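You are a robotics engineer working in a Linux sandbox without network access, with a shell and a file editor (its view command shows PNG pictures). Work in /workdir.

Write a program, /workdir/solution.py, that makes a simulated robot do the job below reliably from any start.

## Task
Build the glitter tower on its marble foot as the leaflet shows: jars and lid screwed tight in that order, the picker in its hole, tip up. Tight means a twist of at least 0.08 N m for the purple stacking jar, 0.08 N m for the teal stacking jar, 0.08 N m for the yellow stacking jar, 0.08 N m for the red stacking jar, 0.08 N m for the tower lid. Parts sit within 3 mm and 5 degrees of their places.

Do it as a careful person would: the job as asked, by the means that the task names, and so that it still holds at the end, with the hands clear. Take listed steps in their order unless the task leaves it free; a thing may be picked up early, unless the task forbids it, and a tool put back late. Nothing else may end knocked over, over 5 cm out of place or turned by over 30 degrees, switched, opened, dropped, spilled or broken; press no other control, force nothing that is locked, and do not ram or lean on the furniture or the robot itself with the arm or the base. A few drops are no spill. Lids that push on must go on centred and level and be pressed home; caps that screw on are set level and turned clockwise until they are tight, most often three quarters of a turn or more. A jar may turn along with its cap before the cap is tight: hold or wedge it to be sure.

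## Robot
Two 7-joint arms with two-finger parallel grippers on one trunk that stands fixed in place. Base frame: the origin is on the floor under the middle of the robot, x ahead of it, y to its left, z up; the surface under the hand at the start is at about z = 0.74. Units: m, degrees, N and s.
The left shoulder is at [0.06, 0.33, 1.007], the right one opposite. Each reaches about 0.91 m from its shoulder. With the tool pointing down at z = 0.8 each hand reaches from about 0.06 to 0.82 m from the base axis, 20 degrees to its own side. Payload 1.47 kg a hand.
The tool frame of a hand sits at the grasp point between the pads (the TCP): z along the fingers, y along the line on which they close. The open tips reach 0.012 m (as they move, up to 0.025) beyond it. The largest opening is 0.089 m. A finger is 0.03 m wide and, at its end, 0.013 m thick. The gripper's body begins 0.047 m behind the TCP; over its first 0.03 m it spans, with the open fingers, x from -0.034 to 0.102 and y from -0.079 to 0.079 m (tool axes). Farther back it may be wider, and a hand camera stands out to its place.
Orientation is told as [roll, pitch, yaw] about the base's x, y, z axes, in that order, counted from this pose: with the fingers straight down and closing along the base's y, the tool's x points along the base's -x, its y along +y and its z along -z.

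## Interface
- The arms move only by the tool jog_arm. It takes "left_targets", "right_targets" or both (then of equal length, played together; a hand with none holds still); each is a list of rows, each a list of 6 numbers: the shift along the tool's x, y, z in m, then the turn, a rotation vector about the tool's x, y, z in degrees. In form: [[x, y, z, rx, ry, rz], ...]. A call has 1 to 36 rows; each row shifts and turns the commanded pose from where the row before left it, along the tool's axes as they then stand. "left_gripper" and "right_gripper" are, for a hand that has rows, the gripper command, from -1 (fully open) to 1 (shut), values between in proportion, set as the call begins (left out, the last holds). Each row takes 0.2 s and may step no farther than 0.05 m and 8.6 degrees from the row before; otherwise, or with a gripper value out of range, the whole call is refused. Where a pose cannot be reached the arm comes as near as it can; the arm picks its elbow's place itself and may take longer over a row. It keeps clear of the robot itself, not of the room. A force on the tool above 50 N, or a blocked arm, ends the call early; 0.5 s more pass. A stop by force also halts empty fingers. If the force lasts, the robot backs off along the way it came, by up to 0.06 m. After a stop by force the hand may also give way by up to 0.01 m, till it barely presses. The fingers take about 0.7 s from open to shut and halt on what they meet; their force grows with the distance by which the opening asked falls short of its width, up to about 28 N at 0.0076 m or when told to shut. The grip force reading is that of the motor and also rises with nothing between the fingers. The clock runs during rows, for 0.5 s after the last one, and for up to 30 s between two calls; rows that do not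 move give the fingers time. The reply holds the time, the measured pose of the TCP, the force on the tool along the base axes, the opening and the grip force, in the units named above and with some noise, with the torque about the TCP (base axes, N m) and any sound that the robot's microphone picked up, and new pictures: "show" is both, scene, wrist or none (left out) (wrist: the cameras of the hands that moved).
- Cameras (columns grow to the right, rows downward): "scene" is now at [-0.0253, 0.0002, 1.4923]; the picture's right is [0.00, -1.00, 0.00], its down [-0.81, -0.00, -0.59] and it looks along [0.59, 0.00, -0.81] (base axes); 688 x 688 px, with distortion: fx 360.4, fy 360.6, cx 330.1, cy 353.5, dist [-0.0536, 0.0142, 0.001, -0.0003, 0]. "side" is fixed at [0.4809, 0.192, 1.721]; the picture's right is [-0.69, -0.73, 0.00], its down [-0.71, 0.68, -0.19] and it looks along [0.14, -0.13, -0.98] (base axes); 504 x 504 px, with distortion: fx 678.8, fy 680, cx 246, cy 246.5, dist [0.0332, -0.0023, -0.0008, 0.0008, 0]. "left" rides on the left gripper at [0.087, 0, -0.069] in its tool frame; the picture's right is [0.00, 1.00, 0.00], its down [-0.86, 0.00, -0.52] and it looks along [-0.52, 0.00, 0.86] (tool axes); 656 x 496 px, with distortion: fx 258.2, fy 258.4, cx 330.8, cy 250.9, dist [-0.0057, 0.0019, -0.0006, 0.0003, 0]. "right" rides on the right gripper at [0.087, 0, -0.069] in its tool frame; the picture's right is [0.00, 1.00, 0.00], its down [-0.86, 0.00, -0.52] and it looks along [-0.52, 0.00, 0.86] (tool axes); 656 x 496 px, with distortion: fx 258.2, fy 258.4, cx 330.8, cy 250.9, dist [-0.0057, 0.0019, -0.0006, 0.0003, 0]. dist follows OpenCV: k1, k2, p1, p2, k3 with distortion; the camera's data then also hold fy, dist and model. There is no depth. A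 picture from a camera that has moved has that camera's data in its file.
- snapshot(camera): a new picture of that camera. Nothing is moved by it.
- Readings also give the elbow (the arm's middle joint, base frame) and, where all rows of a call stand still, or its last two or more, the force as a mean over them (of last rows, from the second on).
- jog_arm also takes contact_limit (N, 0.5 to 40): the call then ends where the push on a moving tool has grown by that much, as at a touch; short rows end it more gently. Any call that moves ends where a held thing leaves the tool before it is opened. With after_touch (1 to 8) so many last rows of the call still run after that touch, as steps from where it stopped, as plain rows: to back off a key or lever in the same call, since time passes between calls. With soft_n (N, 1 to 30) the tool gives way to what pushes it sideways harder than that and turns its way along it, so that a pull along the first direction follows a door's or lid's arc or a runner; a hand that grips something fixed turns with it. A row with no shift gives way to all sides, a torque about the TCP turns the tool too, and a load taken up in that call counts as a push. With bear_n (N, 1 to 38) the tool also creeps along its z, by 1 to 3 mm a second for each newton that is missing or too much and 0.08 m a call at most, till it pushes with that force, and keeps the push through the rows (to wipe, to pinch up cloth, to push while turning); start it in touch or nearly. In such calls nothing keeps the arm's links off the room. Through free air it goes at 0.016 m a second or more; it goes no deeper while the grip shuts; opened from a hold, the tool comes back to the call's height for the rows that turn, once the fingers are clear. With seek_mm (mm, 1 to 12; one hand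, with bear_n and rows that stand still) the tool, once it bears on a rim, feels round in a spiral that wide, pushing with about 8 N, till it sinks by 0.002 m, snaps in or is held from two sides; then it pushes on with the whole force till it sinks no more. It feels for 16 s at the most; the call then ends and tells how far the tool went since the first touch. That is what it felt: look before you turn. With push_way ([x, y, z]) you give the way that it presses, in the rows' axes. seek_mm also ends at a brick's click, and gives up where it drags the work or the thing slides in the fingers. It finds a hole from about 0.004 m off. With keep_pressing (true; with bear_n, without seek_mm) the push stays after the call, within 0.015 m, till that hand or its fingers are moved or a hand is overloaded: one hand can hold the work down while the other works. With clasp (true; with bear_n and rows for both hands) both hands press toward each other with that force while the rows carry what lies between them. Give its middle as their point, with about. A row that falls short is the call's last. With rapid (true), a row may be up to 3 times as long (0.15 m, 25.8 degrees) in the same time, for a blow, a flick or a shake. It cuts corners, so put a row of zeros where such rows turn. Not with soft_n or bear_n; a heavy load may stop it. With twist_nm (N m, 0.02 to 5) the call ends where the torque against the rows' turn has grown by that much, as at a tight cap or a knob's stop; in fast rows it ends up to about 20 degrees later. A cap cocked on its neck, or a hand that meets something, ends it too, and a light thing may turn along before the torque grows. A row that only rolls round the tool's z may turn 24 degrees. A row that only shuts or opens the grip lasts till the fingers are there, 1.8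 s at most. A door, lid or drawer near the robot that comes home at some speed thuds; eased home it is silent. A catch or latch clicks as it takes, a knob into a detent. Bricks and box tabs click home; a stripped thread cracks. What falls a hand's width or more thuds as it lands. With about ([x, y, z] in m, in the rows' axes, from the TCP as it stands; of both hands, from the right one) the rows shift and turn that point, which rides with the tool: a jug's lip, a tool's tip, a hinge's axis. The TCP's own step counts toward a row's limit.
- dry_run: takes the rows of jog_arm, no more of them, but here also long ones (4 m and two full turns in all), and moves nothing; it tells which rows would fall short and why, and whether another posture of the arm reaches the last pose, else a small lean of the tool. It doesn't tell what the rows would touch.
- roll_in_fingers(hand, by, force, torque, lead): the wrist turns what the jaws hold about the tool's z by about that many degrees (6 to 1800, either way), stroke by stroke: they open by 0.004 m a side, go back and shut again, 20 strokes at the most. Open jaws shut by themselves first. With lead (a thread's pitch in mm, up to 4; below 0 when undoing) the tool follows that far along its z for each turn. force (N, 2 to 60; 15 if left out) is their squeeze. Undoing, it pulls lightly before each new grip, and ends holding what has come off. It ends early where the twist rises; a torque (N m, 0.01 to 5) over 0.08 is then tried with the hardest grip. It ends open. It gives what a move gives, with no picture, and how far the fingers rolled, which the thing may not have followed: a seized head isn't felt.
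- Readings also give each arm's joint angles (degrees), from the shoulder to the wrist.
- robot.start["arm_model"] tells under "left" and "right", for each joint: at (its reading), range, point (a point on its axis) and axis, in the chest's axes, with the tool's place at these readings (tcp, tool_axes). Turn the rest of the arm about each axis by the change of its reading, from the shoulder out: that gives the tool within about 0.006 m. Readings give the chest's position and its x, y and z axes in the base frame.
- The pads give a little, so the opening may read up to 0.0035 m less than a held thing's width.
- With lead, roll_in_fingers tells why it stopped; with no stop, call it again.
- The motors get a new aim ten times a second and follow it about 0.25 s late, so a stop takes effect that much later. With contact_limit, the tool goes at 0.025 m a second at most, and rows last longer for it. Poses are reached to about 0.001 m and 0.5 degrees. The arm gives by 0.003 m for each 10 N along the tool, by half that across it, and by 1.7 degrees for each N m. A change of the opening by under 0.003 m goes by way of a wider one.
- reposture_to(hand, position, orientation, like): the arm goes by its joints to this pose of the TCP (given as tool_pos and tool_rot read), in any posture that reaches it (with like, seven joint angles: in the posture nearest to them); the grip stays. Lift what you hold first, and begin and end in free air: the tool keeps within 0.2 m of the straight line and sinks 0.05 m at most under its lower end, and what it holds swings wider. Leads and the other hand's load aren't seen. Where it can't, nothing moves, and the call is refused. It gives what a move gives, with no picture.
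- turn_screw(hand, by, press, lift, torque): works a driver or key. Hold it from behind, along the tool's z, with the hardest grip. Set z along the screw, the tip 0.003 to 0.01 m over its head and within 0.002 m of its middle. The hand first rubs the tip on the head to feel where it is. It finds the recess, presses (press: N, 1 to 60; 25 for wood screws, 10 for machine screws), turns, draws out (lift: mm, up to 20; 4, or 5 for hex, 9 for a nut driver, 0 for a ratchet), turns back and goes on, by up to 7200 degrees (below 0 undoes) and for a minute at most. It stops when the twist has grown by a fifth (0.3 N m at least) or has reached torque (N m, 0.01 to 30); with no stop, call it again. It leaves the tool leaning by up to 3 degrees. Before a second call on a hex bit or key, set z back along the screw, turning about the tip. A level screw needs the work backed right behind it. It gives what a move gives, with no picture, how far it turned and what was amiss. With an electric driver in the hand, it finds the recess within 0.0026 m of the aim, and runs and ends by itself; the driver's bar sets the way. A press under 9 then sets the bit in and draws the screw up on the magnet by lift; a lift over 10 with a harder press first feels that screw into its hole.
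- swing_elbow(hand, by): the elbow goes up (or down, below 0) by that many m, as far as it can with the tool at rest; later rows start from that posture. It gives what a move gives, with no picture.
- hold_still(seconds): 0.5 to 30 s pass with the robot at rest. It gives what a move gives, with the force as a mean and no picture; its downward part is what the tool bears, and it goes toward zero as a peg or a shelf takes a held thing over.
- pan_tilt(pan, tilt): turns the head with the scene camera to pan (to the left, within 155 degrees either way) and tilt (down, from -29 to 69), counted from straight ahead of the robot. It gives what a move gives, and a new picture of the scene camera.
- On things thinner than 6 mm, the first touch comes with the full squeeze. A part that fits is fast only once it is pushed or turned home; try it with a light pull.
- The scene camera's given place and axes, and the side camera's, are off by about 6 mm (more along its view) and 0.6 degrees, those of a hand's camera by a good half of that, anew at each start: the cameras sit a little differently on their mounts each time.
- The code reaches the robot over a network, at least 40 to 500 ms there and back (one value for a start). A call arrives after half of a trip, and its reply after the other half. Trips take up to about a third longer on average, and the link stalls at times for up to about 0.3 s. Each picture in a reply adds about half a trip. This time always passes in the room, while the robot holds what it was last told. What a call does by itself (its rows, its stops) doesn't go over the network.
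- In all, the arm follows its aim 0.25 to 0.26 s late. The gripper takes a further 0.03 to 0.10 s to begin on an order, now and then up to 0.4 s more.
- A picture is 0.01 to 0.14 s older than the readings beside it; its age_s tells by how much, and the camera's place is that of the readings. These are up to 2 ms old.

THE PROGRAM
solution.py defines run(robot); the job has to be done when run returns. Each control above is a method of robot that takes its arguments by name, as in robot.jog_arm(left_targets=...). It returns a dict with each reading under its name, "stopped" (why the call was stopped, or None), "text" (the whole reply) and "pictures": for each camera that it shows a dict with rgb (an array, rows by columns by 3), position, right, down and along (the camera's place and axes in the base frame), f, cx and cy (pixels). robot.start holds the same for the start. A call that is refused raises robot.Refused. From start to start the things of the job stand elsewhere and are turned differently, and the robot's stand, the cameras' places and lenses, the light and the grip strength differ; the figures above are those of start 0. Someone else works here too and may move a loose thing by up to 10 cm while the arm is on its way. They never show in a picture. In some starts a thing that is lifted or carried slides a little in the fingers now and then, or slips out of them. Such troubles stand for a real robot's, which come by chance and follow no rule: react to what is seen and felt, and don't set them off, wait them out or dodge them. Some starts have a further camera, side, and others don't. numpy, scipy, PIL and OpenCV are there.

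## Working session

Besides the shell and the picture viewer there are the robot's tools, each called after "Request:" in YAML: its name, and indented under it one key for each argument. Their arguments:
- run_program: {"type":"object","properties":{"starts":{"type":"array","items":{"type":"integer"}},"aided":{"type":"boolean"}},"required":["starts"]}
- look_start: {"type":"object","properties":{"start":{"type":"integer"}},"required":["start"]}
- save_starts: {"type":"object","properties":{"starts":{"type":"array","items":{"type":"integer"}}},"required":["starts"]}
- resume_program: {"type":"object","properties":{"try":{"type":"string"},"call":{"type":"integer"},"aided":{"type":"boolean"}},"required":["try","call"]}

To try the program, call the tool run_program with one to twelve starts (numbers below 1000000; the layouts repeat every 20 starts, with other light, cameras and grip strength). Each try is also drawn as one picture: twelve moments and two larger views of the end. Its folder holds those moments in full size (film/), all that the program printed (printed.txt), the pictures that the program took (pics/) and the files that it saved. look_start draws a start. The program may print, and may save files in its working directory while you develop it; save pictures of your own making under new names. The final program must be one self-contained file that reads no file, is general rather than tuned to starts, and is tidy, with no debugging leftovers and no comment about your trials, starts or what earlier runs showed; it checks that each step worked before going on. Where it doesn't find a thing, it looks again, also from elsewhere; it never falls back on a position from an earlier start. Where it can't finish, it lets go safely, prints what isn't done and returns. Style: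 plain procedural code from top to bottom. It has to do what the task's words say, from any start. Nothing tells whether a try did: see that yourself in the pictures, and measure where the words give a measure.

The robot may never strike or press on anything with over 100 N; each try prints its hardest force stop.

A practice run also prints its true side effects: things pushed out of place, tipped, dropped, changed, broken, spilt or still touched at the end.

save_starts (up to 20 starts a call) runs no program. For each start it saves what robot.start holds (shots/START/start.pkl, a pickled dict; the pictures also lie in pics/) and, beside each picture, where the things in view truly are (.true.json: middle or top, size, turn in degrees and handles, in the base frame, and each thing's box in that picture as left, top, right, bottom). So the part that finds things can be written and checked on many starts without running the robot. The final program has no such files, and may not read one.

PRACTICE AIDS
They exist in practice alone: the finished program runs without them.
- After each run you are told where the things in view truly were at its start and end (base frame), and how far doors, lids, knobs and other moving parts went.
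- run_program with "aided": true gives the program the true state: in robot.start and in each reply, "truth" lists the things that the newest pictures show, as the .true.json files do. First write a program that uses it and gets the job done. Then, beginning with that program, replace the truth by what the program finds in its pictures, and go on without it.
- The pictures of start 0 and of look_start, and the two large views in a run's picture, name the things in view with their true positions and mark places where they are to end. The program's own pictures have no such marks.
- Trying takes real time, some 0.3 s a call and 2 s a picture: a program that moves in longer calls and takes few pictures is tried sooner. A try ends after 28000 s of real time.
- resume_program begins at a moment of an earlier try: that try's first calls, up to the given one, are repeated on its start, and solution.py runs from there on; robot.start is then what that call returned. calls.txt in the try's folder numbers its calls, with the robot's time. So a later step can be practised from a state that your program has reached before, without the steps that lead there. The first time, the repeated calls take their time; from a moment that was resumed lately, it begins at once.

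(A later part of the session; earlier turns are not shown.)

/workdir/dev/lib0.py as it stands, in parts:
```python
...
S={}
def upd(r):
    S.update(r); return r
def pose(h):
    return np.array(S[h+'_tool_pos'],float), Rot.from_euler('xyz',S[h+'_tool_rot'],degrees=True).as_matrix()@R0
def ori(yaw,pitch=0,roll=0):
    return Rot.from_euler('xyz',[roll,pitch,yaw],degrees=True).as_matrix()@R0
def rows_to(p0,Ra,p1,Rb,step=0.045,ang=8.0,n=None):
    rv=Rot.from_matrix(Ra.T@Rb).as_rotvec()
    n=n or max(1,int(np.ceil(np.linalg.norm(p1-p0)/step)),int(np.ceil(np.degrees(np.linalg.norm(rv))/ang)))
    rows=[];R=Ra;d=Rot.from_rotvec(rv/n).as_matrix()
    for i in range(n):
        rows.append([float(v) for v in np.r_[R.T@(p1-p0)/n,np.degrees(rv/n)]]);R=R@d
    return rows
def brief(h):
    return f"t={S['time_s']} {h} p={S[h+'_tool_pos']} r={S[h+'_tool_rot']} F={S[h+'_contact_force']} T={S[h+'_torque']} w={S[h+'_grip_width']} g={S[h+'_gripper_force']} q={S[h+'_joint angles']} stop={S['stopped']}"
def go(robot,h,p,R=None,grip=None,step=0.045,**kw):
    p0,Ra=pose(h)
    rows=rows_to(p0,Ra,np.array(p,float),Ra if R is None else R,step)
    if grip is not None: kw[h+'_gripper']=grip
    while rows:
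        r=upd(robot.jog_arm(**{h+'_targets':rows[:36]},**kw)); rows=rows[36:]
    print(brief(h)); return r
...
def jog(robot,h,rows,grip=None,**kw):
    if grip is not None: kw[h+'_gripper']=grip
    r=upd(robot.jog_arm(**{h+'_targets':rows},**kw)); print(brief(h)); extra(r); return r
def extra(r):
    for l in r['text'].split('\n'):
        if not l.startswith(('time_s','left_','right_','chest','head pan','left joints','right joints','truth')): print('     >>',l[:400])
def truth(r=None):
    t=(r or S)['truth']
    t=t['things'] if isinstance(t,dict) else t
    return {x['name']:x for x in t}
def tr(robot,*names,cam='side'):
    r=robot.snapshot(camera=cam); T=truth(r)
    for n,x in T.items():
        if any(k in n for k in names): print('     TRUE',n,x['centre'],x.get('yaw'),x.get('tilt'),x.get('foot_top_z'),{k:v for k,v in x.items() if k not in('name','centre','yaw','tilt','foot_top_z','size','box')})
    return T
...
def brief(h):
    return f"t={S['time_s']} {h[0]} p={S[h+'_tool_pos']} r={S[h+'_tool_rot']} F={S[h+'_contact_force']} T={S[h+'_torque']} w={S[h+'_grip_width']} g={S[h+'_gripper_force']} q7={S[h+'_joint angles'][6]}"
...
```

```bash
cd /workdir; tail -5 runs/005_start0/calls.txt; cat dev/lib0.py > solution.py; cat >> solution.py <<'E'
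def run(robot):
    upd(robot.jog_arm(left_targets=[Z])); h='left'
    for k in range(5):
        r=upd(robot.roll_in_fingers(hand=h,by=120,lead=3,torque=0.12)); print(brief(h)); extra(r)
        tr(robot,'black','purple',cam='left')
E
```

```text
70 88.2 s snapshot
71 89.3 s jog_arm
72 89.3 s snapshot
73 90.1 s jog_arm
74 90.2 s snapshot
```

Request:
resume_program:
  try: "005_start0"
  call: 68
  aided: true

```text
start 0: the program ran to its end; ended at 193 s after 11 calls; force stops 0; side effects: none; picture: runs/006_start0/film.png
truly, at the start (base frame, m): marble foot middle [0.586, 0.036, 0.751], turned 107.0 degrees; black stacking jar middle [0.666, -0.049, 0.756], turned 24.0 degrees; gem picker middle [0.56, -0.111, 0.758], turned -147.0 degrees; purple stacking jar middle [0.574, 0.21, 0.756], turned -135.0 degrees; teal stacking jar middle [0.463, -0.042, 0.756], turned -117.0 degrees; yellow stacking jar middle [0.672, 0.194, 0.756], turned -79.0 degrees; red stacking jar middle [0.409, 0.018, 0.756], turned -154.0 degrees; tower lid middle [0.825, 0.184, 0.747], turned 106.0 degrees; picker rest middle [0.555, -0.103, 0.749], turned -147.0 degrees; light switch rocker middle [0.66, -0.519, 1.193], turned to 7.0 degrees (shut -7.0, open 7.0)
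truly, at the end (base frame, m): marble foot middle [0.58, 0.032, 0.751], turned 101.0 degrees; black stacking jar middle [0.585, 0.012, 0.769], turned -60.0 degrees; gem picker middle [0.56, -0.111, 0.758], turned -147.0 degrees; purple stacking jar middle [0.585, 0.012, 0.797], turned -174.0 degrees; teal stacking jar middle [0.463, -0.042, 0.756], turned -117.0 degrees; yellow stacking jar middle [0.672, 0.194, 0.756], turned -79.0 degrees; red stacking jar middle [0.409, 0.018, 0.756], turned -154.0 degrees; tower lid middle [0.825, 0.184, 0.747], turned 106.0 degrees; picker rest middle [0.555, -0.103, 0.749], turned -147.0 degrees; glitter tower leaflet middle [0.86, -0.091, 0.873], turned -128.0 degrees; light switch rocker middle [0.66, -0.519, 1.193], turned to 7.0 degrees (shut -7.0, open 7.0)
truly, parts that move: light switch rocker turns from -7 (shut) to 7 (open) degrees: 7 at the start, 7 to 7 on the way, 7 at the end
t=108.3 l p=[0.5849, 0.0123, 0.8113] r=[-0.3, 0.0, -10.3] F=[-0.6, -0.2, 0.1] T=[-0.01, 0.03, -0.02] w=0.0585 g=0.1 q7=-148.5
     >> fingers rolled: 120.0
     >> strokes: 2
     TRUE black stacking jar [0.584, 0.012, 0.769] -76.0 0 [0.753, 0.785] {}
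     TRUE purple stacking jar [0.584, 0.012, 0.798] -55.0 0 [0.782, 0.814] {}
t=129.3 l p=[0.585, 0.0126, 0.8116] r=[-0.4, 0.0, -10.1] F=[-0.4, -0.4, 0.5] T=[0.0, 0.01, 0.0] w=0.0585 g=0.0 q7=-147.2
     >> fingers rolled: 120.0
     >> strokes: 2
     TRUE black stacking jar [0.584, 0.013, 0.769] -133.0 0 [0.753, 0.785] {}
     TRUE purple stacking jar [0.584, 0.013, 0.798] -174.0 0 [0.782, 0.814] {}
t=150.4 l p=[0.5851, 0.0132, 0.8118] r=[-0.6, 0.5, -10.0] F=[1.1, -0.2, 0.3] T=[0.03, -0.01, 0.04] w=0.059 g=0.0 q7=-146.4
     >> fingers rolled: 120.0
     >> strokes: 2
     TRUE black stacking jar [0.584, 0.013, 0.769] 135.0 0 [0.753, 0.785] {}
     TRUE purple stacking jar [0.584, 0.013, 0.797] 67.0 0 [0.781, 0.813] {}
t=171.4 l p=[0.5845, 0.0131, 0.8122] r=[-0.4, 0.7, -10.1] F=[0.7, 0.9, -0.1] T=[0.0, -0.01, 0.02] w=0.0584 g=0.1 q7=-145.6
     >> fingers rolled: 120.0
     >> strokes: 2
     TRUE black stacking jar [0.584, 0.013, 0.769] 45.0 0 [0.753, 0.785] {}
     TRUE purple stacking jar [0.584, 0.013, 0.797] -54.0 0 [0.781, 0.813] {}
t=192.5 l p=[0.5838, 0.0127, 0.8125] r=[-0.2, 0.9, -10.5] F=[-0.6, 1.0, -0.8] T=[0.01, 0.01, -0.05] w=0.059 g=0.0 q7=-145.3
     >> fingers rolled: 120.0
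     >> strokes: 2
     TRUE black stacking jar [0.585, 0.012, 0.769] -60.0 0 [0.753, 0.785] {}
     TRUE purple stacking jar [0.585, 0.012, 0.797] -174.0 0 [0.781, 0.813] {}
```

```bash
cd /workdir; tail -2 runs/006_start0/calls.txt; cat >> dev/lib0.py <<'E'
def rel(robot,*names,cam='left'):
    T=truth(robot.snapshot(camera=cam)); o=[]
    for k in names:
        for n,x in T.items():
            if k in n and 'leaflet' not in n: o.append(f"{k} {x['centre']} y{x['yaw']} t{x['tilt']}")
    print('     TRUE',' | '.join(o)); return T
E
cat dev/lib0.py > solution.py; cat >> solution.py <<'E'
def run(robot):
    upd(robot.jog_arm(left_targets=[Z])); h='left'
    T=rel(robot,'black','purple','foot'); b=T['purple stacking jar']['centre']
    for rep in range(2):
        go(robot,h,[b[0],b[1],0.812],ori(170),grip=-0.5)
        jog(robot,h,[Z]*3,grip=1)
        for k in range(5):
            jog(robot,h,[[0,0,0,0,0,8]]*5+[Z]*4,bear_n=12)
            rel(robot,'black','purple','foot')
        jog(robot,h,[Z]*3,grip=-0.5)
        jog(robot,h,[Z]*3)
E
```

```text
78 192.5 s roll_in_fingers
79 192.5 s snapshot
```

Request:
resume_program:
  try: "006_start0"
  call: 78
  aided: true

```text
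start 0: the program ran to its end; ended at 213 s after 30 calls; force stops 0; side effects: none; picture: runs/007_start0/film.png
truly, at the start (base frame, m): marble foot middle [0.586, 0.036, 0.751], turned 107.0 degrees; black stacking jar middle [0.666, -0.049, 0.756], turned 24.0 degrees; gem picker middle [0.56, -0.111, 0.758], turned -147.0 degrees; purple stacking jar middle [0.574, 0.21, 0.756], turned -135.0 degrees; teal stacking jar middle [0.463, -0.042, 0.756], turned -117.0 degrees; yellow stacking jar middle [0.672, 0.194, 0.756], turned -79.0 degrees; red stacking jar middle [0.409, 0.018, 0.756], turned -154.0 degrees; tower lid middle [0.825, 0.184, 0.747], turned 106.0 degrees; picker rest middle [0.555, -0.103, 0.749], turned -147.0 degrees; light switch rocker middle [0.66, -0.519, 1.193], turned to 7.0 degrees (shut -7.0, open 7.0)
truly, at the end (base frame, m): marble foot middle [0.58, 0.032, 0.751], turned 101.0 degrees; black stacking jar middle [0.583, 0.012, 0.769], turned -106.0 degrees; gem picker middle [0.56, -0.111, 0.758], turned -147.0 degrees; purple stacking jar middle [0.583, 0.012, 0.797], turned -176.0 degrees; teal stacking jar middle [0.463, -0.042, 0.756], turned -117.0 degrees; yellow stacking jar middle [0.672, 0.194, 0.756], turned -79.0 degrees; red stacking jar middle [0.409, 0.018, 0.756], turned -154.0 degrees; tower lid middle [0.825, 0.184, 0.747], turned 106.0 degrees; picker rest middle [0.555, -0.103, 0.749], turned -147.0 degrees; glitter tower leaflet middle [0.86, -0.091, 0.873], turned -128.0 degrees; light switch rocker middle [0.66, -0.519, 1.193], turned to 7.0 degrees (shut -7.0, open 7.0)
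truly, parts that move: light switch rocker turns from -7 (shut) to 7 (open) degrees: 7 at the start, 7 to 7 on the way, 7 at the end
 r=[-0.5, -0.1, -63.2] F=[-0.5, -0.4, 0.6] T=[0.02, -0.02, 0.0] w=0.0666 g=0.1 q7=-175.5
t=206.0 l p=[0.5823, 0.0146, 0.8114] r=[-0.5, -0.1, -63.2] F=[0.6, 0.2, 0.2] T=[-0.02, 0.0, 0.0] w=0.04 g=28.2 q7=-175.5
t=206.7 l p=[0.5823, 0.0146, 0.8114] r=[-0.5, -0.1, -63.2] F=[0.8, -0.4, 0.4] T=[0.07, -0.04, -0.02] w=0.04 g=27.8 q7=-175.5
     >> left hand out of reach, approached as far as the arm can: row 1 (row 1: joint 7 at its end (1 is at the shoulder); short by 0.0 m and 8.0 degrees)
     TRUE black [0.583, 0.012, 0.769] y-106.0 t0 | purple [0.583, 0.012, 0.797] y-176.0 t0 | foot [0.58, 0.032, 0.751] y101.0 t0
t=207.6 l p=[0.5823, 0.0146, 0.8114] r=[-0.5, -0.1, -63.2] F=[0.4, 0.8, 1.0] T=[0.02, 0.0, 0.0] w=0.04 g=27.7 q7=-175.5
     >> left hand out of reach, approached as far as the arm can: row 1 (row 1: joint 7 at its end (1 is at the shoulder); short by 0.0 m and 8.0 degrees)
     TRUE black [0.583, 0.012, 0.769] y-106.0 t0 | purple [0.583, 0.012, 0.797] y-176.0 t0 | foot [0.58, 0.032, 0.751] y101.0 t0
t=208.4 l p=[0.5823, 0.0146, 0.8114] r=[-0.5, -0.1, -63.2] F=[0.8, 0.0, 0.4] T=[0.05, -0.01, 0.02] w=0.04 g=28.4 q7=-175.5
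     >> left hand out of reach, approached as far as the arm can: row 1 (row 1: joint 7 at its end (1 is at the shoulder); short by 0.0 m and 8.0 degrees)
     TRUE black [0.583, 0.012, 0.769] y-106.0 t0 | purple [0.583, 0.012, 0.797] y-176.0 t0 | foot [0.58, 0.032, 0.751] y101.0 t0
t=209.3 l p=[0.5823, 0.0146, 0.8114] r=[-0.5, -0.1, -63.2] F=[0.4, -0.4, -0.6] T=[0.02, -0.03, 0.03] w=0.04 g=27.6 q7=-175.5
     >> left hand out of reach, approached as far as the arm can: row 1 (row 1: joint 7 at its end (1 is at the shoulder); short by 0.0 m and 8.0 degrees)
     TRUE black [0.583, 0.012, 0.769] y-106.0 t0 | purple [0.583, 0.012, 0.797] y-176.0 t0 | foot [0.58, 0.032, 0.751] y101.0 t0
t=210.1 l p=[0.5823, 0.0146, 0.8114] r=[-0.5, -0.1, -63.2] F=[0.1, -0.6, -0.1] T=[0.01, 0.0, 0.0] w=0.04 g=28.1 q7=-175.5
     >> left hand out of reach, approached as far as the arm can: row 1 (row 1: joint 7 at its end (1 is at the shoulder); short by 0.0 m and 8.0 degrees)
     TRUE black [0.583, 0.012, 0.769] y-106.0 t0 | purple [0.583, 0.012, 0.797] y-176.0 t0 | foot [0.58, 0.032, 0.751] y101.0 t0
t=211.8 l p=[0.5818, 0.0146, 0.8114] r=[-0.5, -0.1, -63.2] F=[-0.4, -0.5, -0.7] T=[0.0, -0.01, -0.01] w=0.0666 g=0.0 q7=-175.5
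t=212.9 l p=[0.5818, 0.0146, 0.8114] r=[-0.5, -0.1, -63.2] F=[-0.3, -0.5, 0.3] T=[-0.04, -0.02, -0.03] w=0.0666 g=0.0 q7=-175.5
```

```bash
cd /workdir; d=$(ls -d runs/* | tail -1); echo $d; cat $d/printed.txt | cut -c1-190 | head -12
```

```text
runs/007_start0
     TRUE black [0.584, 0.013, 0.769] y-106.0 t0 | purple [0.584, 0.013, 0.797] y-176.0 t0 | foot [0.58, 0.032, 0.751] y101.0 t0
t=195.4 l p=[0.5819, 0.0153, 0.8113] r=[-0.6, -0.1, -63.3] F=[-0.1, 0.9, -0.5] T=[0.01, 0.02, 0.03] w=0.0664 g=0.1 q7=-175.6
t=196.9 l p=[0.5821, 0.0146, 0.8114] r=[-0.5, -0.1, -63.2] F=[0.9, 0.8, -0.4] T=[-0.03, -0.03, 0.02] w=0.0402 g=28.0 q7=-175.5
t=197.7 l p=[0.5822, 0.0146, 0.8114] r=[-0.5, -0.1, -63.2] F=[0.3, -0.4, 0.3] T=[0.0, -0.02, -0.02] w=0.0402 g=27.7 q7=-175.5
     >> left hand out of reach, approached as far as the arm can: row 1 (row 1: joint 7 at its end (1 is at the shoulder); short by 0.0 m and 8.0 degrees)
     TRUE black [0.583, 0.012, 0.769] y-106.0 t0 | purple [0.583, 0.012, 0.798] y-176.0 t0 | foot [0.58, 0.032, 0.751] y101.0 t0
t=198.5 l p=[0.5822, 0.0146, 0.8114] r=[-0.5, -0.1, -63.2] F=[-0.2, 0.0, -1.1] T=[0.02, 0.01, 0.02] w=0.0402 g=28.1 q7=-175.5
     >> left hand out of reach, approached as far as the arm can: row 1 (row 1: joint 7 at its end (1 is at the shoulder); short by 0.0 m and 8.0 degrees)
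     TRUE black [0.583, 0.012, 0.769] y-106.0 t0 | purple [0.583, 0.012, 0.798] y-176.0 t0 | foot [0.58, 0.032, 0.751] y101.0 t0
t=199.3 l p=[0.5822, 0.0146, 0.8114] r=[-0.5, -0.1, -63.2] F=[0.1, 0.5, -0.5] T=[-0.02, -0.02, -0.01] w=0.0402 g=27.4 q7=-175.5
     >> left hand out of reach, approached as far as the arm can: row 1 (row 1: joint 7 at its end (1 is at the shoulder); short by 0.0 m and 8.0 degrees)
     TRUE black [0.583, 0.012, 0.769] y-106.0 t0 | purple [0.583, 0.012, 0.798] y-176.0 t0 | foot [0.58, 0.032, 0.751] y101.0 t0
```

```bash
cd /workdir; cat dev/lib0.py > solution.py; cat >> solution.py <<'E'
def run(robot):
    upd(robot.jog_arm(left_targets=[Z])); h='left'
    T=rel(robot,'black','purple','foot'); b=T['purple stacking jar']['centre']
    for rep in range(2):
        jog(robot,h,[[0,0,0,0,0,-20]]*8,grip=-0.5)
        go(robot,h,[b[0],b[1],0.812],ori(S['left_tool_rot'][2]))
        jog(robot,h,[Z]*3,grip=1)
        for k in range(4):
            jog(robot,h,[[0,0,0,0,0,8]]*5+[Z]*4,bear_n=12)
            rel(robot,'black','purple')
        jog(robot,h,[Z]*3,grip=-0.5)
E
```

```text
(no output)
```

Request:
resume_program:
  try: "006_start0"
  call: 78
  aided: true

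```text
start 0: the program ran to its end; ended at 226 s after 26 calls; force stops 0; side effects: none; picture: runs/008_start0/film.png
truly, at the start (base frame, m): marble foot middle [0.586, 0.036, 0.751], turned 107.0 degrees; black stacking jar middle [0.666, -0.049, 0.756], turned 24.0 degrees; gem picker middle [0.56, -0.111, 0.758], turned -147.0 degrees; purple stacking jar middle [0.574, 0.21, 0.756], turned -135.0 degrees; teal stacking jar middle [0.463, -0.042, 0.756], turned -117.0 degrees; yellow stacking jar middle [0.672, 0.194, 0.756], turned -79.0 degrees; red stacking jar middle [0.409, 0.018, 0.756], turned -154.0 degrees; tower lid middle [0.825, 0.184, 0.747], turned 106.0 degrees; picker rest middle [0.555, -0.103, 0.749], turned -147.0 degrees; light switch rocker middle [0.66, -0.519, 1.193], turned to 7.0 degrees (shut -7.0, open 7.0)
truly, at the end (base frame, m): marble foot middle [0.58, 0.032, 0.751], turned 101.0 degrees; black stacking jar middle [0.585, 0.012, 0.769], turned -159.0 degrees; gem picker middle [0.56, -0.111, 0.758], turned -147.0 degrees; purple stacking jar middle [0.585, 0.012, 0.795], turned -136.0 degrees; teal stacking jar middle [0.463, -0.042, 0.756], turned -117.0 degrees; yellow stacking jar middle [0.672, 0.194, 0.756], turned -79.0 degrees; red stacking jar middle [0.409, 0.018, 0.756], turned -154.0 degrees; tower lid middle [0.825, 0.184, 0.747], turned 106.0 degrees; picker rest middle [0.555, -0.103, 0.749], turned -147.0 degrees; glitter tower leaflet middle [0.86, -0.091, 0.873], turned -128.0 degrees; light switch rocker middle [0.66, -0.519, 1.193], turned to 7.0 degrees (shut -7.0, open 7.0)
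truly, parts that move: light switch rocker turns from -7 (shut) to 7 (open) degrees: 7 at the start, 7 to 7 on the way, 7 at the end
1] F=[0.5, 1.0, -0.4] T=[-0.02, 0.0, -0.04] w=0.0665 g=0.1 q7=1.2
t=197.7 l p=[0.5843, 0.0129, 0.8119] r=[0.0, -0.1, 149.1] F=[0.7, -0.2, 2.5] T=[0.06, 0.0, 0.0] w=0.0393 g=27.8 q7=1.2
t=200.0 l p=[0.5853, 0.0119, 0.8115] r=[-0.1, -0.1, 109.1] F=[-3.6, 1.5, 11.5] T=[0.12, 0.09, 0.02] w=0.0393 g=27.8 q7=-34.9
     TRUE black [0.585, 0.012, 0.769] y-106.0 t0 | purple [0.585, 0.013, 0.797] y144.0 t0
t=202.5 l p=[0.585, 0.0117, 0.8112] r=[-0.1, 0.0, 69.4] F=[-1.3, 1.7, 12.0] T=[0.07, 0.05, 0.02] w=0.0393 g=28.1 q7=-71.0
     TRUE black [0.585, 0.012, 0.769] y-106.0 t0 | purple [0.585, 0.012, 0.797] y105.0 t0
t=204.9 l p=[0.5845, 0.0117, 0.8107] r=[-0.2, 0.0, 29.5] F=[-5.4, 2.1, 12.1] T=[0.11, 0.14, 0.03] w=0.0393 g=27.3 q7=-107.3
     TRUE black [0.585, 0.012, 0.769] y-107.0 t0 | purple [0.585, 0.012, 0.796] y65.0 t0
t=207.3 l p=[0.5843, 0.0119, 0.8103] r=[-0.2, -0.1, -10.9] F=[-3.2, 2.7, 11.5] T=[0.08, 0.16, -0.01] w=0.0393 g=28.1 q7=-144.0
     TRUE black [0.585, 0.012, 0.769] y-107.0 t0 | purple [0.585, 0.012, 0.796] y24.0 t0
t=209.4 l p=[0.5851, 0.012, 0.8107] r=[-0.1, 0.0, -10.9] F=[-0.4, 0.3, -0.4] T=[-0.02, -0.01, 0.0] w=0.0674 g=0.0 q7=-144.0
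t=211.7 l p=[0.5836, 0.0132, 0.804] r=[0.0, 0.1, 149.2] F=[-1.1, 0.3, 0.4] T=[0.0, 0.0, 0.04] w=0.0674 g=0.1 q7=2.1
t=212.5 l p=[0.5841, 0.0133, 0.812] r=[0.0, 0.1, 149.1] F=[-0.1, 0.8, -0.8] T=[0.0, -0.01, 0.01] w=0.0674 g=0.1 q7=1.9
t=214.0 l p=[0.5843, 0.013, 0.8116] r=[0.2, -0.1, 149.0] F=[0.8, 0.1, 0.3] T=[-0.04, 0.0, -0.01] w=0.039 g=27.9 q7=1.6
t=216.4 l p=[0.5848, 0.0128, 0.8111] r=[-0.1, -0.1, 109.4] F=[-4.1, 2.4, 12.3] T=[0.07, 0.14, -0.03] w=0.039 g=27.8 q7=-34.0
     TRUE black [0.585, 0.012, 0.769] y-108.0 t0 | purple [0.585, 0.012, 0.796] y-16.0 t0
t=218.8 l p=[0.5852, 0.0129, 0.8107] r=[-0.2, 0.1, 69.3] F=[-3.8, 1.9, 10.7] T=[0.08, 0.14, 0.01] w=0.039 g=28.2 q7=-70.6
     TRUE black [0.585, 0.012, 0.769] y-108.0 t0 | purple [0.585, 0.012, 0.795] y-56.0 t0
t=221.2 l p=[0.5858, 0.0118, 0.8104] r=[-0.1, -0.1, 29.3] F=[-2.1, 1.3, 11.7] T=[-0.02, 0.09, 0.01] w=0.039 g=27.8 q7=-106.8
     TRUE black [0.585, 0.012, 0.769] y-123.0 t0 | purple [0.585, 0.011, 0.795] y-96.0 t0
t=223.7 l p=[0.5859, 0.0118, 0.8104] r=[-0.1, -0.1, -10.7] F=[-1.8, 1.5, 13.5] T=[0.1, 0.2, -0.05] w=0.039 g=27.9 q7=-143.2
     TRUE black [0.585, 0.012, 0.769] y-159.0 t0 | purple [0.585, 0.012, 0.795] y-136.0 t0
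t=226.0 l p=[0.5857, 0.0119, 0.8106] r=[-0.1, -0.1, -10.7] F=[-0.2, -0.3, 0.4] T=[0.0, -0.01, 0.0] w=0.0672 g=0.0 q7=-143.2
```

```bash
cd /workdir; d=$(ls -d runs/* | tail -1); echo $d; cat $d/printed.txt | cut -c1-190 | head -4
```

```text
runs/008_start0
     TRUE black [0.584, 0.013, 0.769] y-106.0 t0 | purple [0.584, 0.013, 0.797] y-176.0 t0 | foot [0.58, 0.032, 0.751] y101.0 t0
t=195.4 l p=[0.583, 0.0136, 0.8119] r=[0.6, 0.1, 149.4] F=[-0.4, 1.4, 0.2] T=[0.0, 0.03, -0.02] w=0.0665 g=0.1 q7=1.0
t=196.1 l p=[0.5843, 0.013, 0.8118] r=[0.1, -0.1, 149.1] F=[0.5, 1.0, -0.4] T=[-0.02, 0.0, -0.04] w=0.0665 g=0.1 q7=1.2
t=197.7 l p=[0.5843, 0.0129, 0.8119] r=[0.0, -0.1, 149.1] F=[0.7, -0.2, 2.5] T=[0.06, 0.0, 0.0] w=0.0393 g=27.8 q7=1.2
```

```bash
cd /workdir; tail -1 runs/008_start0/calls.txt; cat >> dev/lib0.py <<'E'
def brief(h):
    return f"{S[h+'_tool_pos']} r{S[h+'_tool_rot']} F{S[h+'_contact_force']} T{S[h+'_torque']} w{S[h+'_grip_width']} g{S[h+'_gripper_force']}".replace(', ',',')+(' STOP '+S['stopped'][11:75] if S['stopped'] else '')
def extra(r):
    for l in r['text'].split('\n'):
        if not l.startswith(('time_s','left_','right_','chest','head pan','left joints','right joints','truth','stopped')): print('     >>',l[:200])
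E
cat dev/lib0.py > solution.py; cat >> solution.py <<'E'
def run(robot):
    upd(robot.jog_arm(left_targets=[Z])); h='left'
    T=rel(robot,'black','purple','foot'); b=T['purple stacking jar']['centre']
    for z,Ns in ((0.812,(12,20)),(0.8305,(20,30,38))):
      for N in Ns:
        print('== z',z,'N',N)
        n=int(round((160-S['left_tool_rot'][2])/20))
        if n: upd(robot.jog_arm(left_targets=[[0,0,0,0,0,-20]]*n,left_gripper=-0.5))
        go(robot,h,[b[0],b[1],z],ori(S['left_tool_rot'][2]))
        jog(robot,h,[Z]*3,grip=1)
        jog(robot,h,[Z]*6,bear_n=N)
        for tw in (0.05,0.08,0.11,0.14,0.18,0.24):
            upd(robot.jog_arm(left_targets=[[0,0,0,0,0,-0.5]]+[Z]*2,bear_n=N))
            print(tw,end=' '); jog(robot,h,[[0,0,0,0,0,2]]*12,bear_n=N,twist_nm=tw)
            if not S['stopped']: break
        rel(robot,'black','purple')
        upd(robot.jog_arm(left_targets=[Z]*3,left_gripper=-0.5))
E
```

```text
104 226.0 s jog_arm
```

Request:
resume_program:
  try: "008_start0"
  call: 104
  aided: true

```text
start 0: the program ran to its end; ended at 328 s after 88 calls; force stops 0; side effects: none; picture: runs/009_start0/film.png
truly, at the start (base frame, m): marble foot middle [0.586, 0.036, 0.751], turned 107.0 degrees; black stacking jar middle [0.666, -0.049, 0.756], turned 24.0 degrees; gem picker middle [0.56, -0.111, 0.758], turned -147.0 degrees; purple stacking jar middle [0.574, 0.21, 0.756], turned -135.0 degrees; teal stacking jar middle [0.463, -0.042, 0.756], turned -117.0 degrees; yellow stacking jar middle [0.672, 0.194, 0.756], turned -79.0 degrees; red stacking jar middle [0.409, 0.018, 0.756], turned -154.0 degrees; tower lid middle [0.825, 0.184, 0.747], turned 106.0 degrees; picker rest middle [0.555, -0.103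, 0.749], turned -147.0 degrees; light switch rocker middle [0.66, -0.519, 1.193], turned to 7.0 degrees (shut -7.0, open 7.0)
truly, at the end (base frame, m): marble foot middle [0.582, 0.031, 0.751], turned 101.0 degrees; black stacking jar middle [0.586, 0.012, 0.769], turned 153.0 degrees; gem picker middle [0.56, -0.111, 0.758], turned -147.0 degrees; purple stacking jar middle [0.586, 0.012, 0.795], turned 170.0 degrees; teal stacking jar middle [0.463, -0.042, 0.756], turned -117.0 degrees; yellow stacking jar middle [0.672, 0.194, 0.756], turned -79.0 degrees; red stacking jar middle [0.409, 0.018, 0.756], turned -154.0 degrees; tower lid middle [0.825, 0.184, 0.747], turned 106.0 degrees; picker rest middle [0.555, -0.103, 0.749], turned -147.0 degrees; glitter tower leaflet middle [0.86, -0.091, 0.873], turned -128.0 degrees; light switch rocker middle [0.66, -0.519, 1.193], turned to 7.0 degrees (shut -7.0, open 7.0)
truly, parts that move: light switch rocker turns from -7 (shut) to 7 (open) degrees: 7 at the start, 7 to 7 on the way, 7 at the end
0.0108,0.8299] r[-0.1,0.7,168.0] F[-11.0,7.6,30.4] T[0.29,0.37,0.1] w0.0329 g27.9
0.05 [0.5871,0.011,0.8303] r[0.0,0.5,167.4] F[-3.0,0.8,2.0] T[0.08,0.12,0.01] w0.0329 g27.8 STOP row 2 (left hand): the torque grew by the amount asked; the comm
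0.08 [0.5881,0.0103,0.8306] r[-0.1,0.4,167.7] F[-2.9,0.9,3.7] T[0.05,0.16,0.0] w0.0329 g27.8 STOP row 2 (left hand): the torque grew by the amount asked; the comm
0.11 [0.5884,0.01,0.8307] r[-0.4,0.2,166.9] F[-3.9,1.0,4.4] T[0.02,0.21,0.01] w0.0325 g28.3 STOP row 2 (left hand): the torque grew by the amount asked; the comm
0.14 [0.5893,0.0096,0.831] r[-0.5,-0.4,166.6] F[-4.4,0.9,3.9] T[0.06,0.21,0.01] w0.0325 g27.8 STOP row 2 (left hand): the torque grew by the amount asked; the comm
0.18 [0.5895,0.0096,0.831] r[-0.5,-0.8,165.9] F[-2.9,1.1,3.9] T[0.11,0.22,-0.01] w0.0325 g27.6 STOP row 3 (left hand): the torque grew by the amount asked; the comm
0.24 [0.5902,0.0098,0.831] r[-0.6,-1.0,162.3] F[-3.7,1.7,4.5] T[0.04,0.2,0.02] w0.0325 g28.0 STOP row 3 (left hand): the torque grew by the amount asked; the comm
     TRUE black [0.587, 0.011, 0.77] y160.0 t4 | purple [0.589, 0.011, 0.796] y177.0 t4
== z 0.8305 N 38
[0.5852,0.012,0.83] r[0.1,0.3,162.4] F[0.4,1.2,-0.1] T[-0.01,0.01,-0.02] w0.0669 g0.1
[0.5852,0.0119,0.8303] r[0.1,0.3,162.4] F[1.0,0.0,-0.4] T[-0.03,0.03,0.01] w0.0324 g28.2
[0.588,0.0104,0.8301] r[-0.1,0.9,162.4] F[-13.6,9.0,37.8] T[0.37,0.43,0.06] w0.0324 g27.7
0.05 [0.5877,0.0109,0.8303] r[-0.2,0.7,162.3] F[-3.1,1.5,4.1] T[0.06,0.14,0.0] w0.0324 g28.2 STOP row 2 (left hand): the torque grew by the amount asked; the comm
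0.08 [0.5889,0.0102,0.8307] r[-0.4,0.4,162.5] F[-3.1,2.7,3.5] T[0.08,0.14,-0.01] w0.0324 g27.9 STOP row 2 (left hand): the torque grew by the amount asked; the comm
0.11 [0.5895,0.01,0.831] r[-0.5,0.0,162.0] F[-3.1,1.6,2.9] T[0.11,0.18,0.06] w0.0324 g28.2 STOP row 2 (left hand): the torque grew by the amount asked; the comm
0.14 [0.5901,0.0095,0.831] r[-0.6,-0.3,161.6] F[-4.3,2.5,2.7] T[0.09,0.2,0.03] w0.0324 g27.8 STOP row 3 (left hand): the torque grew by the amount asked; the comm
0.18 [0.5909,0.0091,0.8312] r[-0.5,-1.1,160.9] F[-3.5,1.3,6.2] T[0.07,0.25,-0.02] w0.0324 g27.7 STOP row 3 (left hand): the torque grew by the amount asked; the comm
0.24 [0.5912,0.0087,0.8312] r[-0.6,-1.2,159.6] F[-3.7,1.4,6.8] T[0.04,0.26,0.02] w0.0324 g27.9 STOP row 3 (left hand): the torque grew by the amount asked; the comm
     TRUE black [0.588, 0.011, 0.77] y155.0 t5 | purple [0.59, 0.01, 0.796] y172.0 t5
```

```bash
cd /workdir; d=$(ls -d runs/* | tail -1); echo $d; cat $d/printed.txt | cut -c1-190 | head -12
```

```text
runs/009_start0
     TRUE black [0.585, 0.012, 0.769] y-160.0 t0 | purple [0.585, 0.012, 0.795] y-135.0 t0 | foot [0.58, 0.032, 0.751] y101.0 t0
== z 0.812 N 12
[0.5852,0.0134,0.8113] r[-0.2,0.2,169.2] F[-0.5,-0.1,-0.2] T[-0.05,-0.02,-0.02] w0.0673 g0.1
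[0.5849,0.0129,0.812] r[-0.2,0.2,169.2] F[-0.8,0.1,0.6] T[0.0,-0.01,0.0] w0.0392 g27.8
[0.5854,0.0123,0.8117] r[-0.4,0.3,169.2] F[-5.1,2.7,12.3] T[0.22,0.18,-0.01] w0.0392 g27.8
0.05 [0.5851,0.0123,0.8119] r[-0.4,0.4,168.9] F[-0.7,0.1,0.5] T[0.04,-0.02,-0.03] w0.0392 g27.5 STOP row 2 (left hand): the torque grew by the amount asked; the comm
0.08 [0.5854,0.0124,0.8119] r[-0.3,0.3,168.6] F[-0.7,1.1,0.7] T[0.01,-0.02,0.02] w0.0392 g28.1 STOP row 3 (left hand): the torque grew by the amount asked; the comm
0.11 [0.5854,0.012,0.8119] r[-0.6,0.3,167.8] F[-0.3,0.7,0.9] T[-0.02,0.01,0.0] w0.0392 g28.1 STOP row 2 (left hand): the torque grew by the amount asked; the comm
0.14 [0.5858,0.012,0.8119] r[-0.7,0.3,166.4] F[0.2,-0.2,-0.4] T[0.03,0.01,0.01] w0.0392 g27.5 STOP row 3 (left hand): the torque grew by the amount asked; the comm
0.18 [0.5859,0.0119,0.8117] r[-0.7,0.2,142.9] F[-6.0,2.3,11.5] T[0.08,0.16,0.13] w0.0392 g27.6
     TRUE black [0.585, 0.012, 0.769] y-179.0 t1 | purple [0.586, 0.012, 0.795] y-162.0 t1
== z 0.812 N 20
```

```bash
cd /workdir; d=$(ls -d runs/* | tail -1); sed -n 12,38p $d/printed.txt | cut -c1-112
```

```text
== z 0.812 N 20
[0.5852,0.0122,0.8119] r[-0.2,0.3,162.9] F[-1.0,0.2,0.2] T[0.03,0.01,0.04] w0.0671 g0.0
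[0.5853,0.0122,0.812] r[-0.2,0.3,162.9] F[-0.5,0.6,0.0] T[0.05,-0.04,0.0] w0.039 g27.8
[0.5857,0.0116,0.8118] r[-0.2,0.5,162.9] F[-8.7,5.6,19.6] T[0.18,0.23,0.01] w0.039 g27.9
0.05 [0.5856,0.0115,0.8122] r[-0.1,0.3,162.7] F[-1.1,0.9,0.9] T[0.02,0.04,0.0] w0.039 g27.8 STOP row 2 (left han
0.08 [0.5859,0.0114,0.8122] r[-0.2,0.2,162.7] F[-0.6,0.5,1.8] T[0.04,0.06,-0.03] w0.039 g27.6 STOP row 2 (left h
0.11 [0.5861,0.0115,0.8123] r[-0.2,0.1,162.2] F[-1.2,0.2,1.4] T[0.02,0.03,-0.01] w0.039 g27.6 STOP row 3 (left h
0.14 [0.5863,0.0118,0.8123] r[-0.2,0.0,161.0] F[-1.0,1.1,1.4] T[0.01,0.02,0.0] w0.039 g27.8 STOP row 3 (left han
0.18 [0.5867,0.0116,0.8124] r[-0.2,-0.2,160.0] F[-2.9,0.0,3.7] T[0.04,0.08,0.0] w0.039 g27.6 STOP row 3 (left ha
0.24 [0.5866,0.0115,0.8124] r[-0.3,-0.1,158.8] F[0.3,1.0,1.3] T[-0.01,0.01,-0.04] w0.039 g28.3 STOP row 3 (left 
     TRUE black [0.586, 0.012, 0.769] y177.0 t2 | purple [0.586, 0.012, 0.796] y-166.0 t2
== z 0.8305 N 20
[0.5837,0.0128,0.8304] r[0.2,0.0,158.9] F[0.1,0.1,-0.7] T[-0.02,0.0,0.01] w0.0674 g0.0
[0.584,0.0121,0.8309] r[0.2,0.0,158.9] F[0.2,-1.2,0.8] T[-0.05,-0.02,0.02] w0.0323 g27.6
[0.5857,0.0114,0.8312] r[0.2,0.5,158.9] F[-6.2,4.4,19.9] T[0.13,0.14,-0.01] w0.0323 g29.0
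0.05 [0.586,0.0115,0.8316] r[0.2,0.4,158.3] F[0.4,-0.3,0.7] T[-0.01,0.02,0.01] w0.0323 g28.4 STOP row 2 (left ha
0.08 [0.5883,0.0109,0.8322] r[0.3,0.6,157.9] F[-0.4,0.9,0.9] T[0.01,0.0,0.0] w0.0323 g27.9 STOP row 2 (left hand
0.11 [0.5895,0.0101,0.8322] r[0.1,0.3,157.5] F[-1.3,1.9,3.4] T[0.07,0.13,0.04] w0.0323 g27.9 STOP row 3 (left ha
0.14 [0.5902,0.0096,0.8326] r[-0.1,0.1,156.7] F[-0.4,-0.7,1.1] T[-0.01,0.01,0.02] w0.0323 g27.8 STOP row 3 (left
0.18 [0.5912,0.009,0.8326] r[-0.1,-0.3,155.3] F[-2.1,0.5,2.7] T[0.07,0.17,0.05] w0.0323 g27.5 STOP row 3 (left h
0.24 [0.5909,0.0087,0.8327] r[0.0,-0.5,147.7] F[-0.8,0.8,1.2] T[-0.02,0.08,0.03] w0.0323 g27.5 STOP row 6 (left 
     TRUE black [0.587, 0.011, 0.771] y165.0 t8 | purple [0.59, 0.009, 0.797] y-177.0 t8
== z 0.8305 N 30
[0.5851,0.0126,0.8305] r[-0.1,0.3,167.8] F[-0.1,1.3,-0.6] T[-0.01,0.01,0.0] w0.0666 g0.0
[0.5852,0.0125,0.8301] r[-0.1,0.3,167.8] F[-0.1,0.4,0.5] T[0.01,0.04,0.0] w0.0329 g28.0
[0.5872,0.0108,0.8299] r[-0.1,0.7,168.0] F[-11.0,7.6,30.4] T[0.29,0.37,0.1] w0.0329 g27.9
0.05 [0.5871,0.011,0.8303] r[0.0,0.5,167.4] F[-3.0,0.8,2.0] T[0.08,0.12,0.01] w0.0329 g27.8 STOP row 2 (left han
```

```bash
cd /workdir; cat dev/lib0.py > solution.py; cat >> solution.py <<'E'
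def q(robot,rows,**k): return upd(robot.jog_arm(left_targets=rows,**k))
def ang(robot):
    T=truth(robot.snapshot(camera='left')); a=T['black stacking jar']; b=T['purple stacking jar']
    return f"black {a['yaw']} rel {(b['yaw']-a['yaw']+180)%360-180} tilt {b['tilt']}"
def regrip(robot,b):
    q(robot,[Z]*2,left_gripper=-0.2)
    p0,Ra=pose('left'); q(robot,rows_to(p0,Ra,np.array([b[0],b[1],0.812]),ori(S['left_tool_rot'][2]))+[Z])
    q(robot,[Z]*2,left_gripper=1)
def run(robot):
    q(robot,[Z]); h='left'
    T=rel(robot,'black','purple','foot'); b=T['purple stacking jar']['centre']
    q(robot,[[0,0,0,0,0,-20]]*5,left_gripper=-0.5)
    for N in (12,24):
        regrip(robot,b)
        q(robot,[Z]*6,bear_n=24); q(robot,[[0,0,0,0,0,-3]]*10,bear_n=24); print('undone',ang(robot))
        for tw in (0.03,0.05,0.08,0.11,0.15,0.2,0.26):
            regrip(robot,b)
            q(robot,[Z]*6,bear_n=N); F=S['left_contact_force']; y0=S['left_tool_rot'][2]
            q(robot,[[0,0,0,0,0,0.8]]*36,bear_n=N,twist_nm=tw)
            print(N,tw,F,'turned %.1f'%(y0-S['left_tool_rot'][2]),'stop' if S['stopped'] else 'NO',S['left_torque'][2],ang(robot))
            if not S['stopped'] and tw>0.1: break
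    q(robot,[Z]*2,left_gripper=-0.5)
E
```

```text
(no output)
```

Request:
resume_program:
  try: "008_start0"
  call: 104
  aided: true

```text
start 0: the program ran to its end; ended at 385 s after 88 calls; force stops 0; side effects: none; picture: runs/010_start0/film.png
truly, at the start (base frame, m): marble foot middle [0.586, 0.036, 0.751], turned 107.0 degrees; black stacking jar middle [0.666, -0.049, 0.756], turned 24.0 degrees; gem picker middle [0.56, -0.111, 0.758], turned -147.0 degrees; purple stacking jar middle [0.574, 0.21, 0.756], turned -135.0 degrees; teal stacking jar middle [0.463, -0.042, 0.756], turned -117.0 degrees; yellow stacking jar middle [0.672, 0.194, 0.756], turned -79.0 degrees; red stacking jar middle [0.409, 0.018, 0.756], turned -154.0 degrees; tower lid middle [0.825, 0.184, 0.747], turned 106.0 degrees; picker rest middle [0.555, -0.103, 0.749], turned -147.0 degrees; light switch rocker middle [0.66, -0.519, 1.193], turned to 7.0 degrees (shut -7.0, open 7.0)
truly, at the end (base frame, m): marble foot middle [0.582, 0.031, 0.751], turned 101.0 degrees; black stacking jar middle [0.587, 0.011, 0.769], turned 136.0 degrees; gem picker middle [0.56, -0.111, 0.758], turned -147.0 degrees; purple stacking jar middle [0.587, 0.011, 0.795], turned 153.0 degrees; teal stacking jar middle [0.463, -0.042, 0.756], turned -117.0 degrees; yellow stacking jar middle [0.672, 0.194, 0.756], turned -79.0 degrees; red stacking jar middle [0.409, 0.018, 0.756], turned -154.0 degrees; tower lid middle [0.825, 0.184, 0.747], turned 106.0 degrees; picker rest middle [0.555, -0.103, 0.749], turned -147.0 degrees; glitter tower leaflet middle [0.86, -0.091, 0.873], turned -128.0 degrees; light switch rocker middle [0.66, -0.519, 1.193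], turned to 7.0 degrees (shut -7.0, open 7.0)
truly, parts that move: light switch rocker turns from -7 (shut) to 7 (open) degrees: 7 at the start, 7 to 7 on the way, 7 at the end
     TRUE black [0.585, 0.012, 0.769] y-160.0 t0 | purple [0.585, 0.012, 0.795] y-135.0 t0 | foot [0.58, 0.032, 0.751] y101.0 t0
undone black -157.0 rel 51.0 tilt 1
12 0.03 [-3.6, 2.2, 11.7] turned 0.2 stop -0.02 black -157.0 rel 52.0 tilt 0
12 0.05 [-5.8, 3.6, 12.5] turned 12.4 stop 0.01 black -158.0 rel 40.0 tilt 0
12 0.08 [-6.0, 3.7, 11.9] turned 8.1 stop 0.02 black -161.0 rel 34.0 tilt 1
12 0.11 [-4.2, 3.8, 12.4] turned 8.0 stop 0.03 black -164.0 rel 30.0 tilt 0
12 0.15 [-6.3, 4.0, 13.0] turned 28.4 NO 0.04 black 177.0 rel 20.0 tilt 0
undone black 178.0 rel 49.0 tilt 0
24 0.03 [-10.5, 8.0, 24.5] turned 0.2 stop -0.03 black 178.0 rel 49.0 tilt 0
24 0.05 [-11.1, 6.3, 23.8] turned 10.0 stop 0.01 black 176.0 rel 40.0 tilt 1
24 0.08 [-10.5, 5.9, 24.7] turned 7.5 stop 0.02 black 175.0 rel 34.0 tilt 0
24 0.11 [-10.3, 7.4, 24.6] turned 8.4 stop 0.02 black 173.0 rel 28.0 tilt 0
24 0.15 [-10.5, 8.0, 24.5] turned 18.1 stop 0.05 black 166.0 rel 17.0 tilt 1
24 0.2 [-7.9, 5.0, 23.8] turned 4.8 stop 0.01 black 161.0 rel 17.0 tilt 0
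24 0.26 [-9.5, 5.4, 24.4] turned 28.3 NO 0.07 black 136.0 rel 17.0 tilt 1
```

```bash
cd /workdir; cat dev/lib0.py > solution.py; cat >> solution.py <<'E'
def q(robot,rows,**k): return upd(robot.jog_arm(left_targets=rows,**k))
def run(robot):
    upd(robot.start); h='left'
    cp,cR=pose(h); cp=cp.copy()
    def mv(p,R,step=0.045,tail=0,**k):
        nonlocal cp,cR
        p=np.array(p,float); q(robot,rows_to(cp,cR,p,R,step)+[Z]*tail,**k); cp,cR=p,R
    def err():
        p,R=pose(h); return str(np.round((p-cp)*1000,1))+str(np.round(Rot.from_matrix(R@cR.T).as_rotvec(degrees=True),1))
    mv([0.55,0.15,0.95],ori(100))
    for P,y in (([0.6,0.1,0.86],150),([0.74,0.2,0.86],170),([0.5,0.05,0.85],100)):
        mv(P,ori(y)); o=[err()]
        for k in range(3): q(robot,[Z]); o.append(err())
        print('fast',*o,S['left_joint angles'])
        mv(np.array(P)-[0,0,0.02],ori(y)); print('down fast',err())
        mv(np.array(P),ori(y)); mv(np.array(P)-[0,0,0.02],ori(y),step=0.004); print('down slow',err())
        o=[]
        for d in ([0.0005,0,0],[0.0005,0,0],[-0.0005,0,0],[-0.0005,0,0],[0,0.0005,0],[0,0.0005,0],[0,-0.001,0],[0,0,-0.002],[0,0,-0.002],[0,0,-0.002]):
            mv(cp+d,cR); o.append(err().split(']')[0]+']')
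        print('small',*o)
        o=[]
        for k in range(5):
            y-=20; mv(cp,ori(y)); o.append(err().split(']')[0]+']')
        print('turn',*o)
    r=robot.dry_run(left_targets=[[0.3,0,0,0,0,0],[0,0,0,0,0,200]]); print(r)
    r=robot.hold_still(seconds=0.5); print([k for k in r])
E
```

```text
(no output)
```

Request:
run_program:
  starts: [0]

```text
start 0: the program ran to its end; ended at 69 s after 69 calls; force stops 0; side effects: none; picture: runs/011_start0/film.png
truly, at the start (base frame, m): marble foot middle [0.586, 0.036, 0.751], turned 107.0 degrees; black stacking jar middle [0.666, -0.049, 0.756], turned 24.0 degrees; gem picker middle [0.56, -0.111, 0.758], turned -147.0 degrees; purple stacking jar middle [0.574, 0.21, 0.756], turned -135.0 degrees; teal stacking jar middle [0.463, -0.042, 0.756], turned -117.0 degrees; yellow stacking jar middle [0.672, 0.194, 0.756], turned -79.0 degrees; red stacking jar middle [0.409, 0.018, 0.756], turned -154.0 degrees; tower lid middle [0.825, 0.184, 0.747], turned 106.0 degrees; picker rest middle [0.555, -0.103, 0.749], turned -147.0 degrees; light switch rocker middle [0.66, -0.519, 1.193], turned to 7.0 degrees (shut -7.0, open 7.0)
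truly, at the end (base frame, m): marble foot middle [0.586, 0.036, 0.751], turned 107.0 degrees; black stacking jar middle [0.666, -0.049, 0.756], turned 24.0 degrees; gem picker middle [0.56, -0.111, 0.758], turned -147.0 degrees; purple stacking jar middle [0.574, 0.21, 0.756], turned -135.0 degrees; teal stacking jar middle [0.463, -0.042, 0.756], turned -117.0 degrees; yellow stacking jar middle [0.672, 0.194, 0.756], turned -79.0 degrees; red stacking jar middle [0.409, 0.018, 0.756], turned -154.0 degrees; tower lid middle [0.825, 0.184, 0.747], turned 106.0 degrees; picker rest middle [0.555, -0.103, 0.749], turned -147.0 degrees; glitter tower leaflet middle [0.86, -0.091, 0.873], turned -128.0 degrees; light switch rocker middle [0.66, -0.519, 1.193], turned to 7.0 degrees (shut -7.0, open 7.0)
truly, parts that move: light switch rocker turns from -7 (shut) to 7 (open) degrees: 7 at the start, 7 to 7 on the way, 7 at the end
fast [ 0.1  0.6 -0.5][ 0.2  0.2 -0.2] [-0.1  0.9 -0.7][ 0.2  0.2 -0.3] [-0.1  0.8 -0.7][ 0.2  0.1 -0.3] [-0.1  0.8 -0.7][ 0.2  0.2 -0.3] [37.0, 29.7, -16.7, 96.1, 9.7, 55.9, -13.5]
down fast [-0.6  1.  -0.6][ 0.2  0.2 -0.3]
down slow [-0.1 -0.5 -0.8][ 0.2  0.2 -0.3]
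small [-0.4  0.6 -0.4] [0.  0.8 0.5] [0.4 0.7 0.4] [-0.2  0.4  0.6] [-0.1  0.   0.6] [0.  0.6 0.3] [-0.1  0.2 -0.6] [ 0.   0.3 -0.3] [ 0.1  0.1 -0.2] [0.1 0.1 0.1]
turn [-0.1  0.   0.1] [-0.4 -0.3  0. ] [-0.8  0.7 -0.1] [-1.1  0.2  0.1] [-0.9 -0.5  0.3]
fast [-0.6  0.1  1.5][-0.1  0.2 -0.3] [-0.5  0.3  0.7][-0.1  0.2 -0.4] [-0.5  0.3  0.7][-0.1  0.2 -0.4] [-0.5  0.4  0.7][-0.1  0.2 -0.4] [20.3, 55.0, -19.3, 53.9, 16.4, 73.6, -6.3]
down fast [-0.2 -0.6 -1.3][0.  0.2 0.1]
down slow [ 0.4  0.2 -0.3][-0.1  0.1  0.1]
small [-0.1  0.3 -0.1] [ 0.6  0.4 -1.1] [-0.3 -0.1 -0.9] [0.3 0.1 0.2] [ 0.1 -0.4  0. ] [-0.4 -0.5 -0.1] [-0.4 -0.4 -0.4] [-0.5 -0.4 -0.9] [-0.7 -0.6 -0.9] [-0.4 -0.5  0. ]
turn [ 0.   0.1 -0.1] [ 0.  -0.1  0. ] [-0.5 -0.4 -0.4] [ 0.   1.1 -0.5] [0.  0.2 0.8]
fast [ 1.5  1.8 -0.9][-0.2 -0.1  0. ] [ 2.   2.2 -1. ][-0.2 -0.  -0. ] [ 2.   2.2 -1. ][-0.2 -0.  -0.1] [ 2.   2.2 -1. ][-0.2 -0.  -0.1] [36.4, 18.0, -4.6, 114.4, 2.1, 47.5, -49.4]
down fast [ 0.7  1.6 -0.7][-0.2 -0.  -0.1]
down slow [-0.8 -0.1 -0.4][-0.2 -0.  -0.1]
small [-1.2  0.   0. ] [-0.4  0.3  0.1] [-1.1  0.1 -0.1] [-0.6  0.2 -0.1] [-0.7  0.1 -0.2] [-0.4 -0.   0. ] [-0.4  1.  -0.1] [-0.8  1.2 -0.4] [-0.9  1.1  0.6] [-0.8  1.2  0.3]
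turn [-1.5 -0.2  0.6] [-0.6  0.4  0.7] [-1.1  0.3  0. ] [-0.2  0.3  0.3] [-0.5  0.5  0.4]
{'stopped': None, 'text': 'left hand would fall short: row 2 (row 2: joint 2, 7 at its end (1 is at the shoulder); short by 0.001 m and 83.0 degrees; another posture of the arm reaches the last pose)', 'left hand would fall short': 'row 2 (row 2: joint 2, 7 at its end (1 is at the shoulder); short by 0.001 m and 83.0 degrees; another posture of the arm reaches the last pose)', 'pictures': {}}
['stopped', 'text', 'time_s', 'left_tool_pos', 'left_tool_rot', 'left_contact_force', 'left_mean force', 'left_torque', 'left_grip_width', 'left_gripper_force', 'left_joint angles', 'left_elbow', 'right_tool_pos', 'right_tool_rot', 'right_contact_force', 'right_mean force', 'right_torque', 'right_grip_width', 'right_gripper_force', 'right_joint angles', 'right_elbow', 'chest position', 'chest axes', 'head pan, tilt', 'pictures']
```

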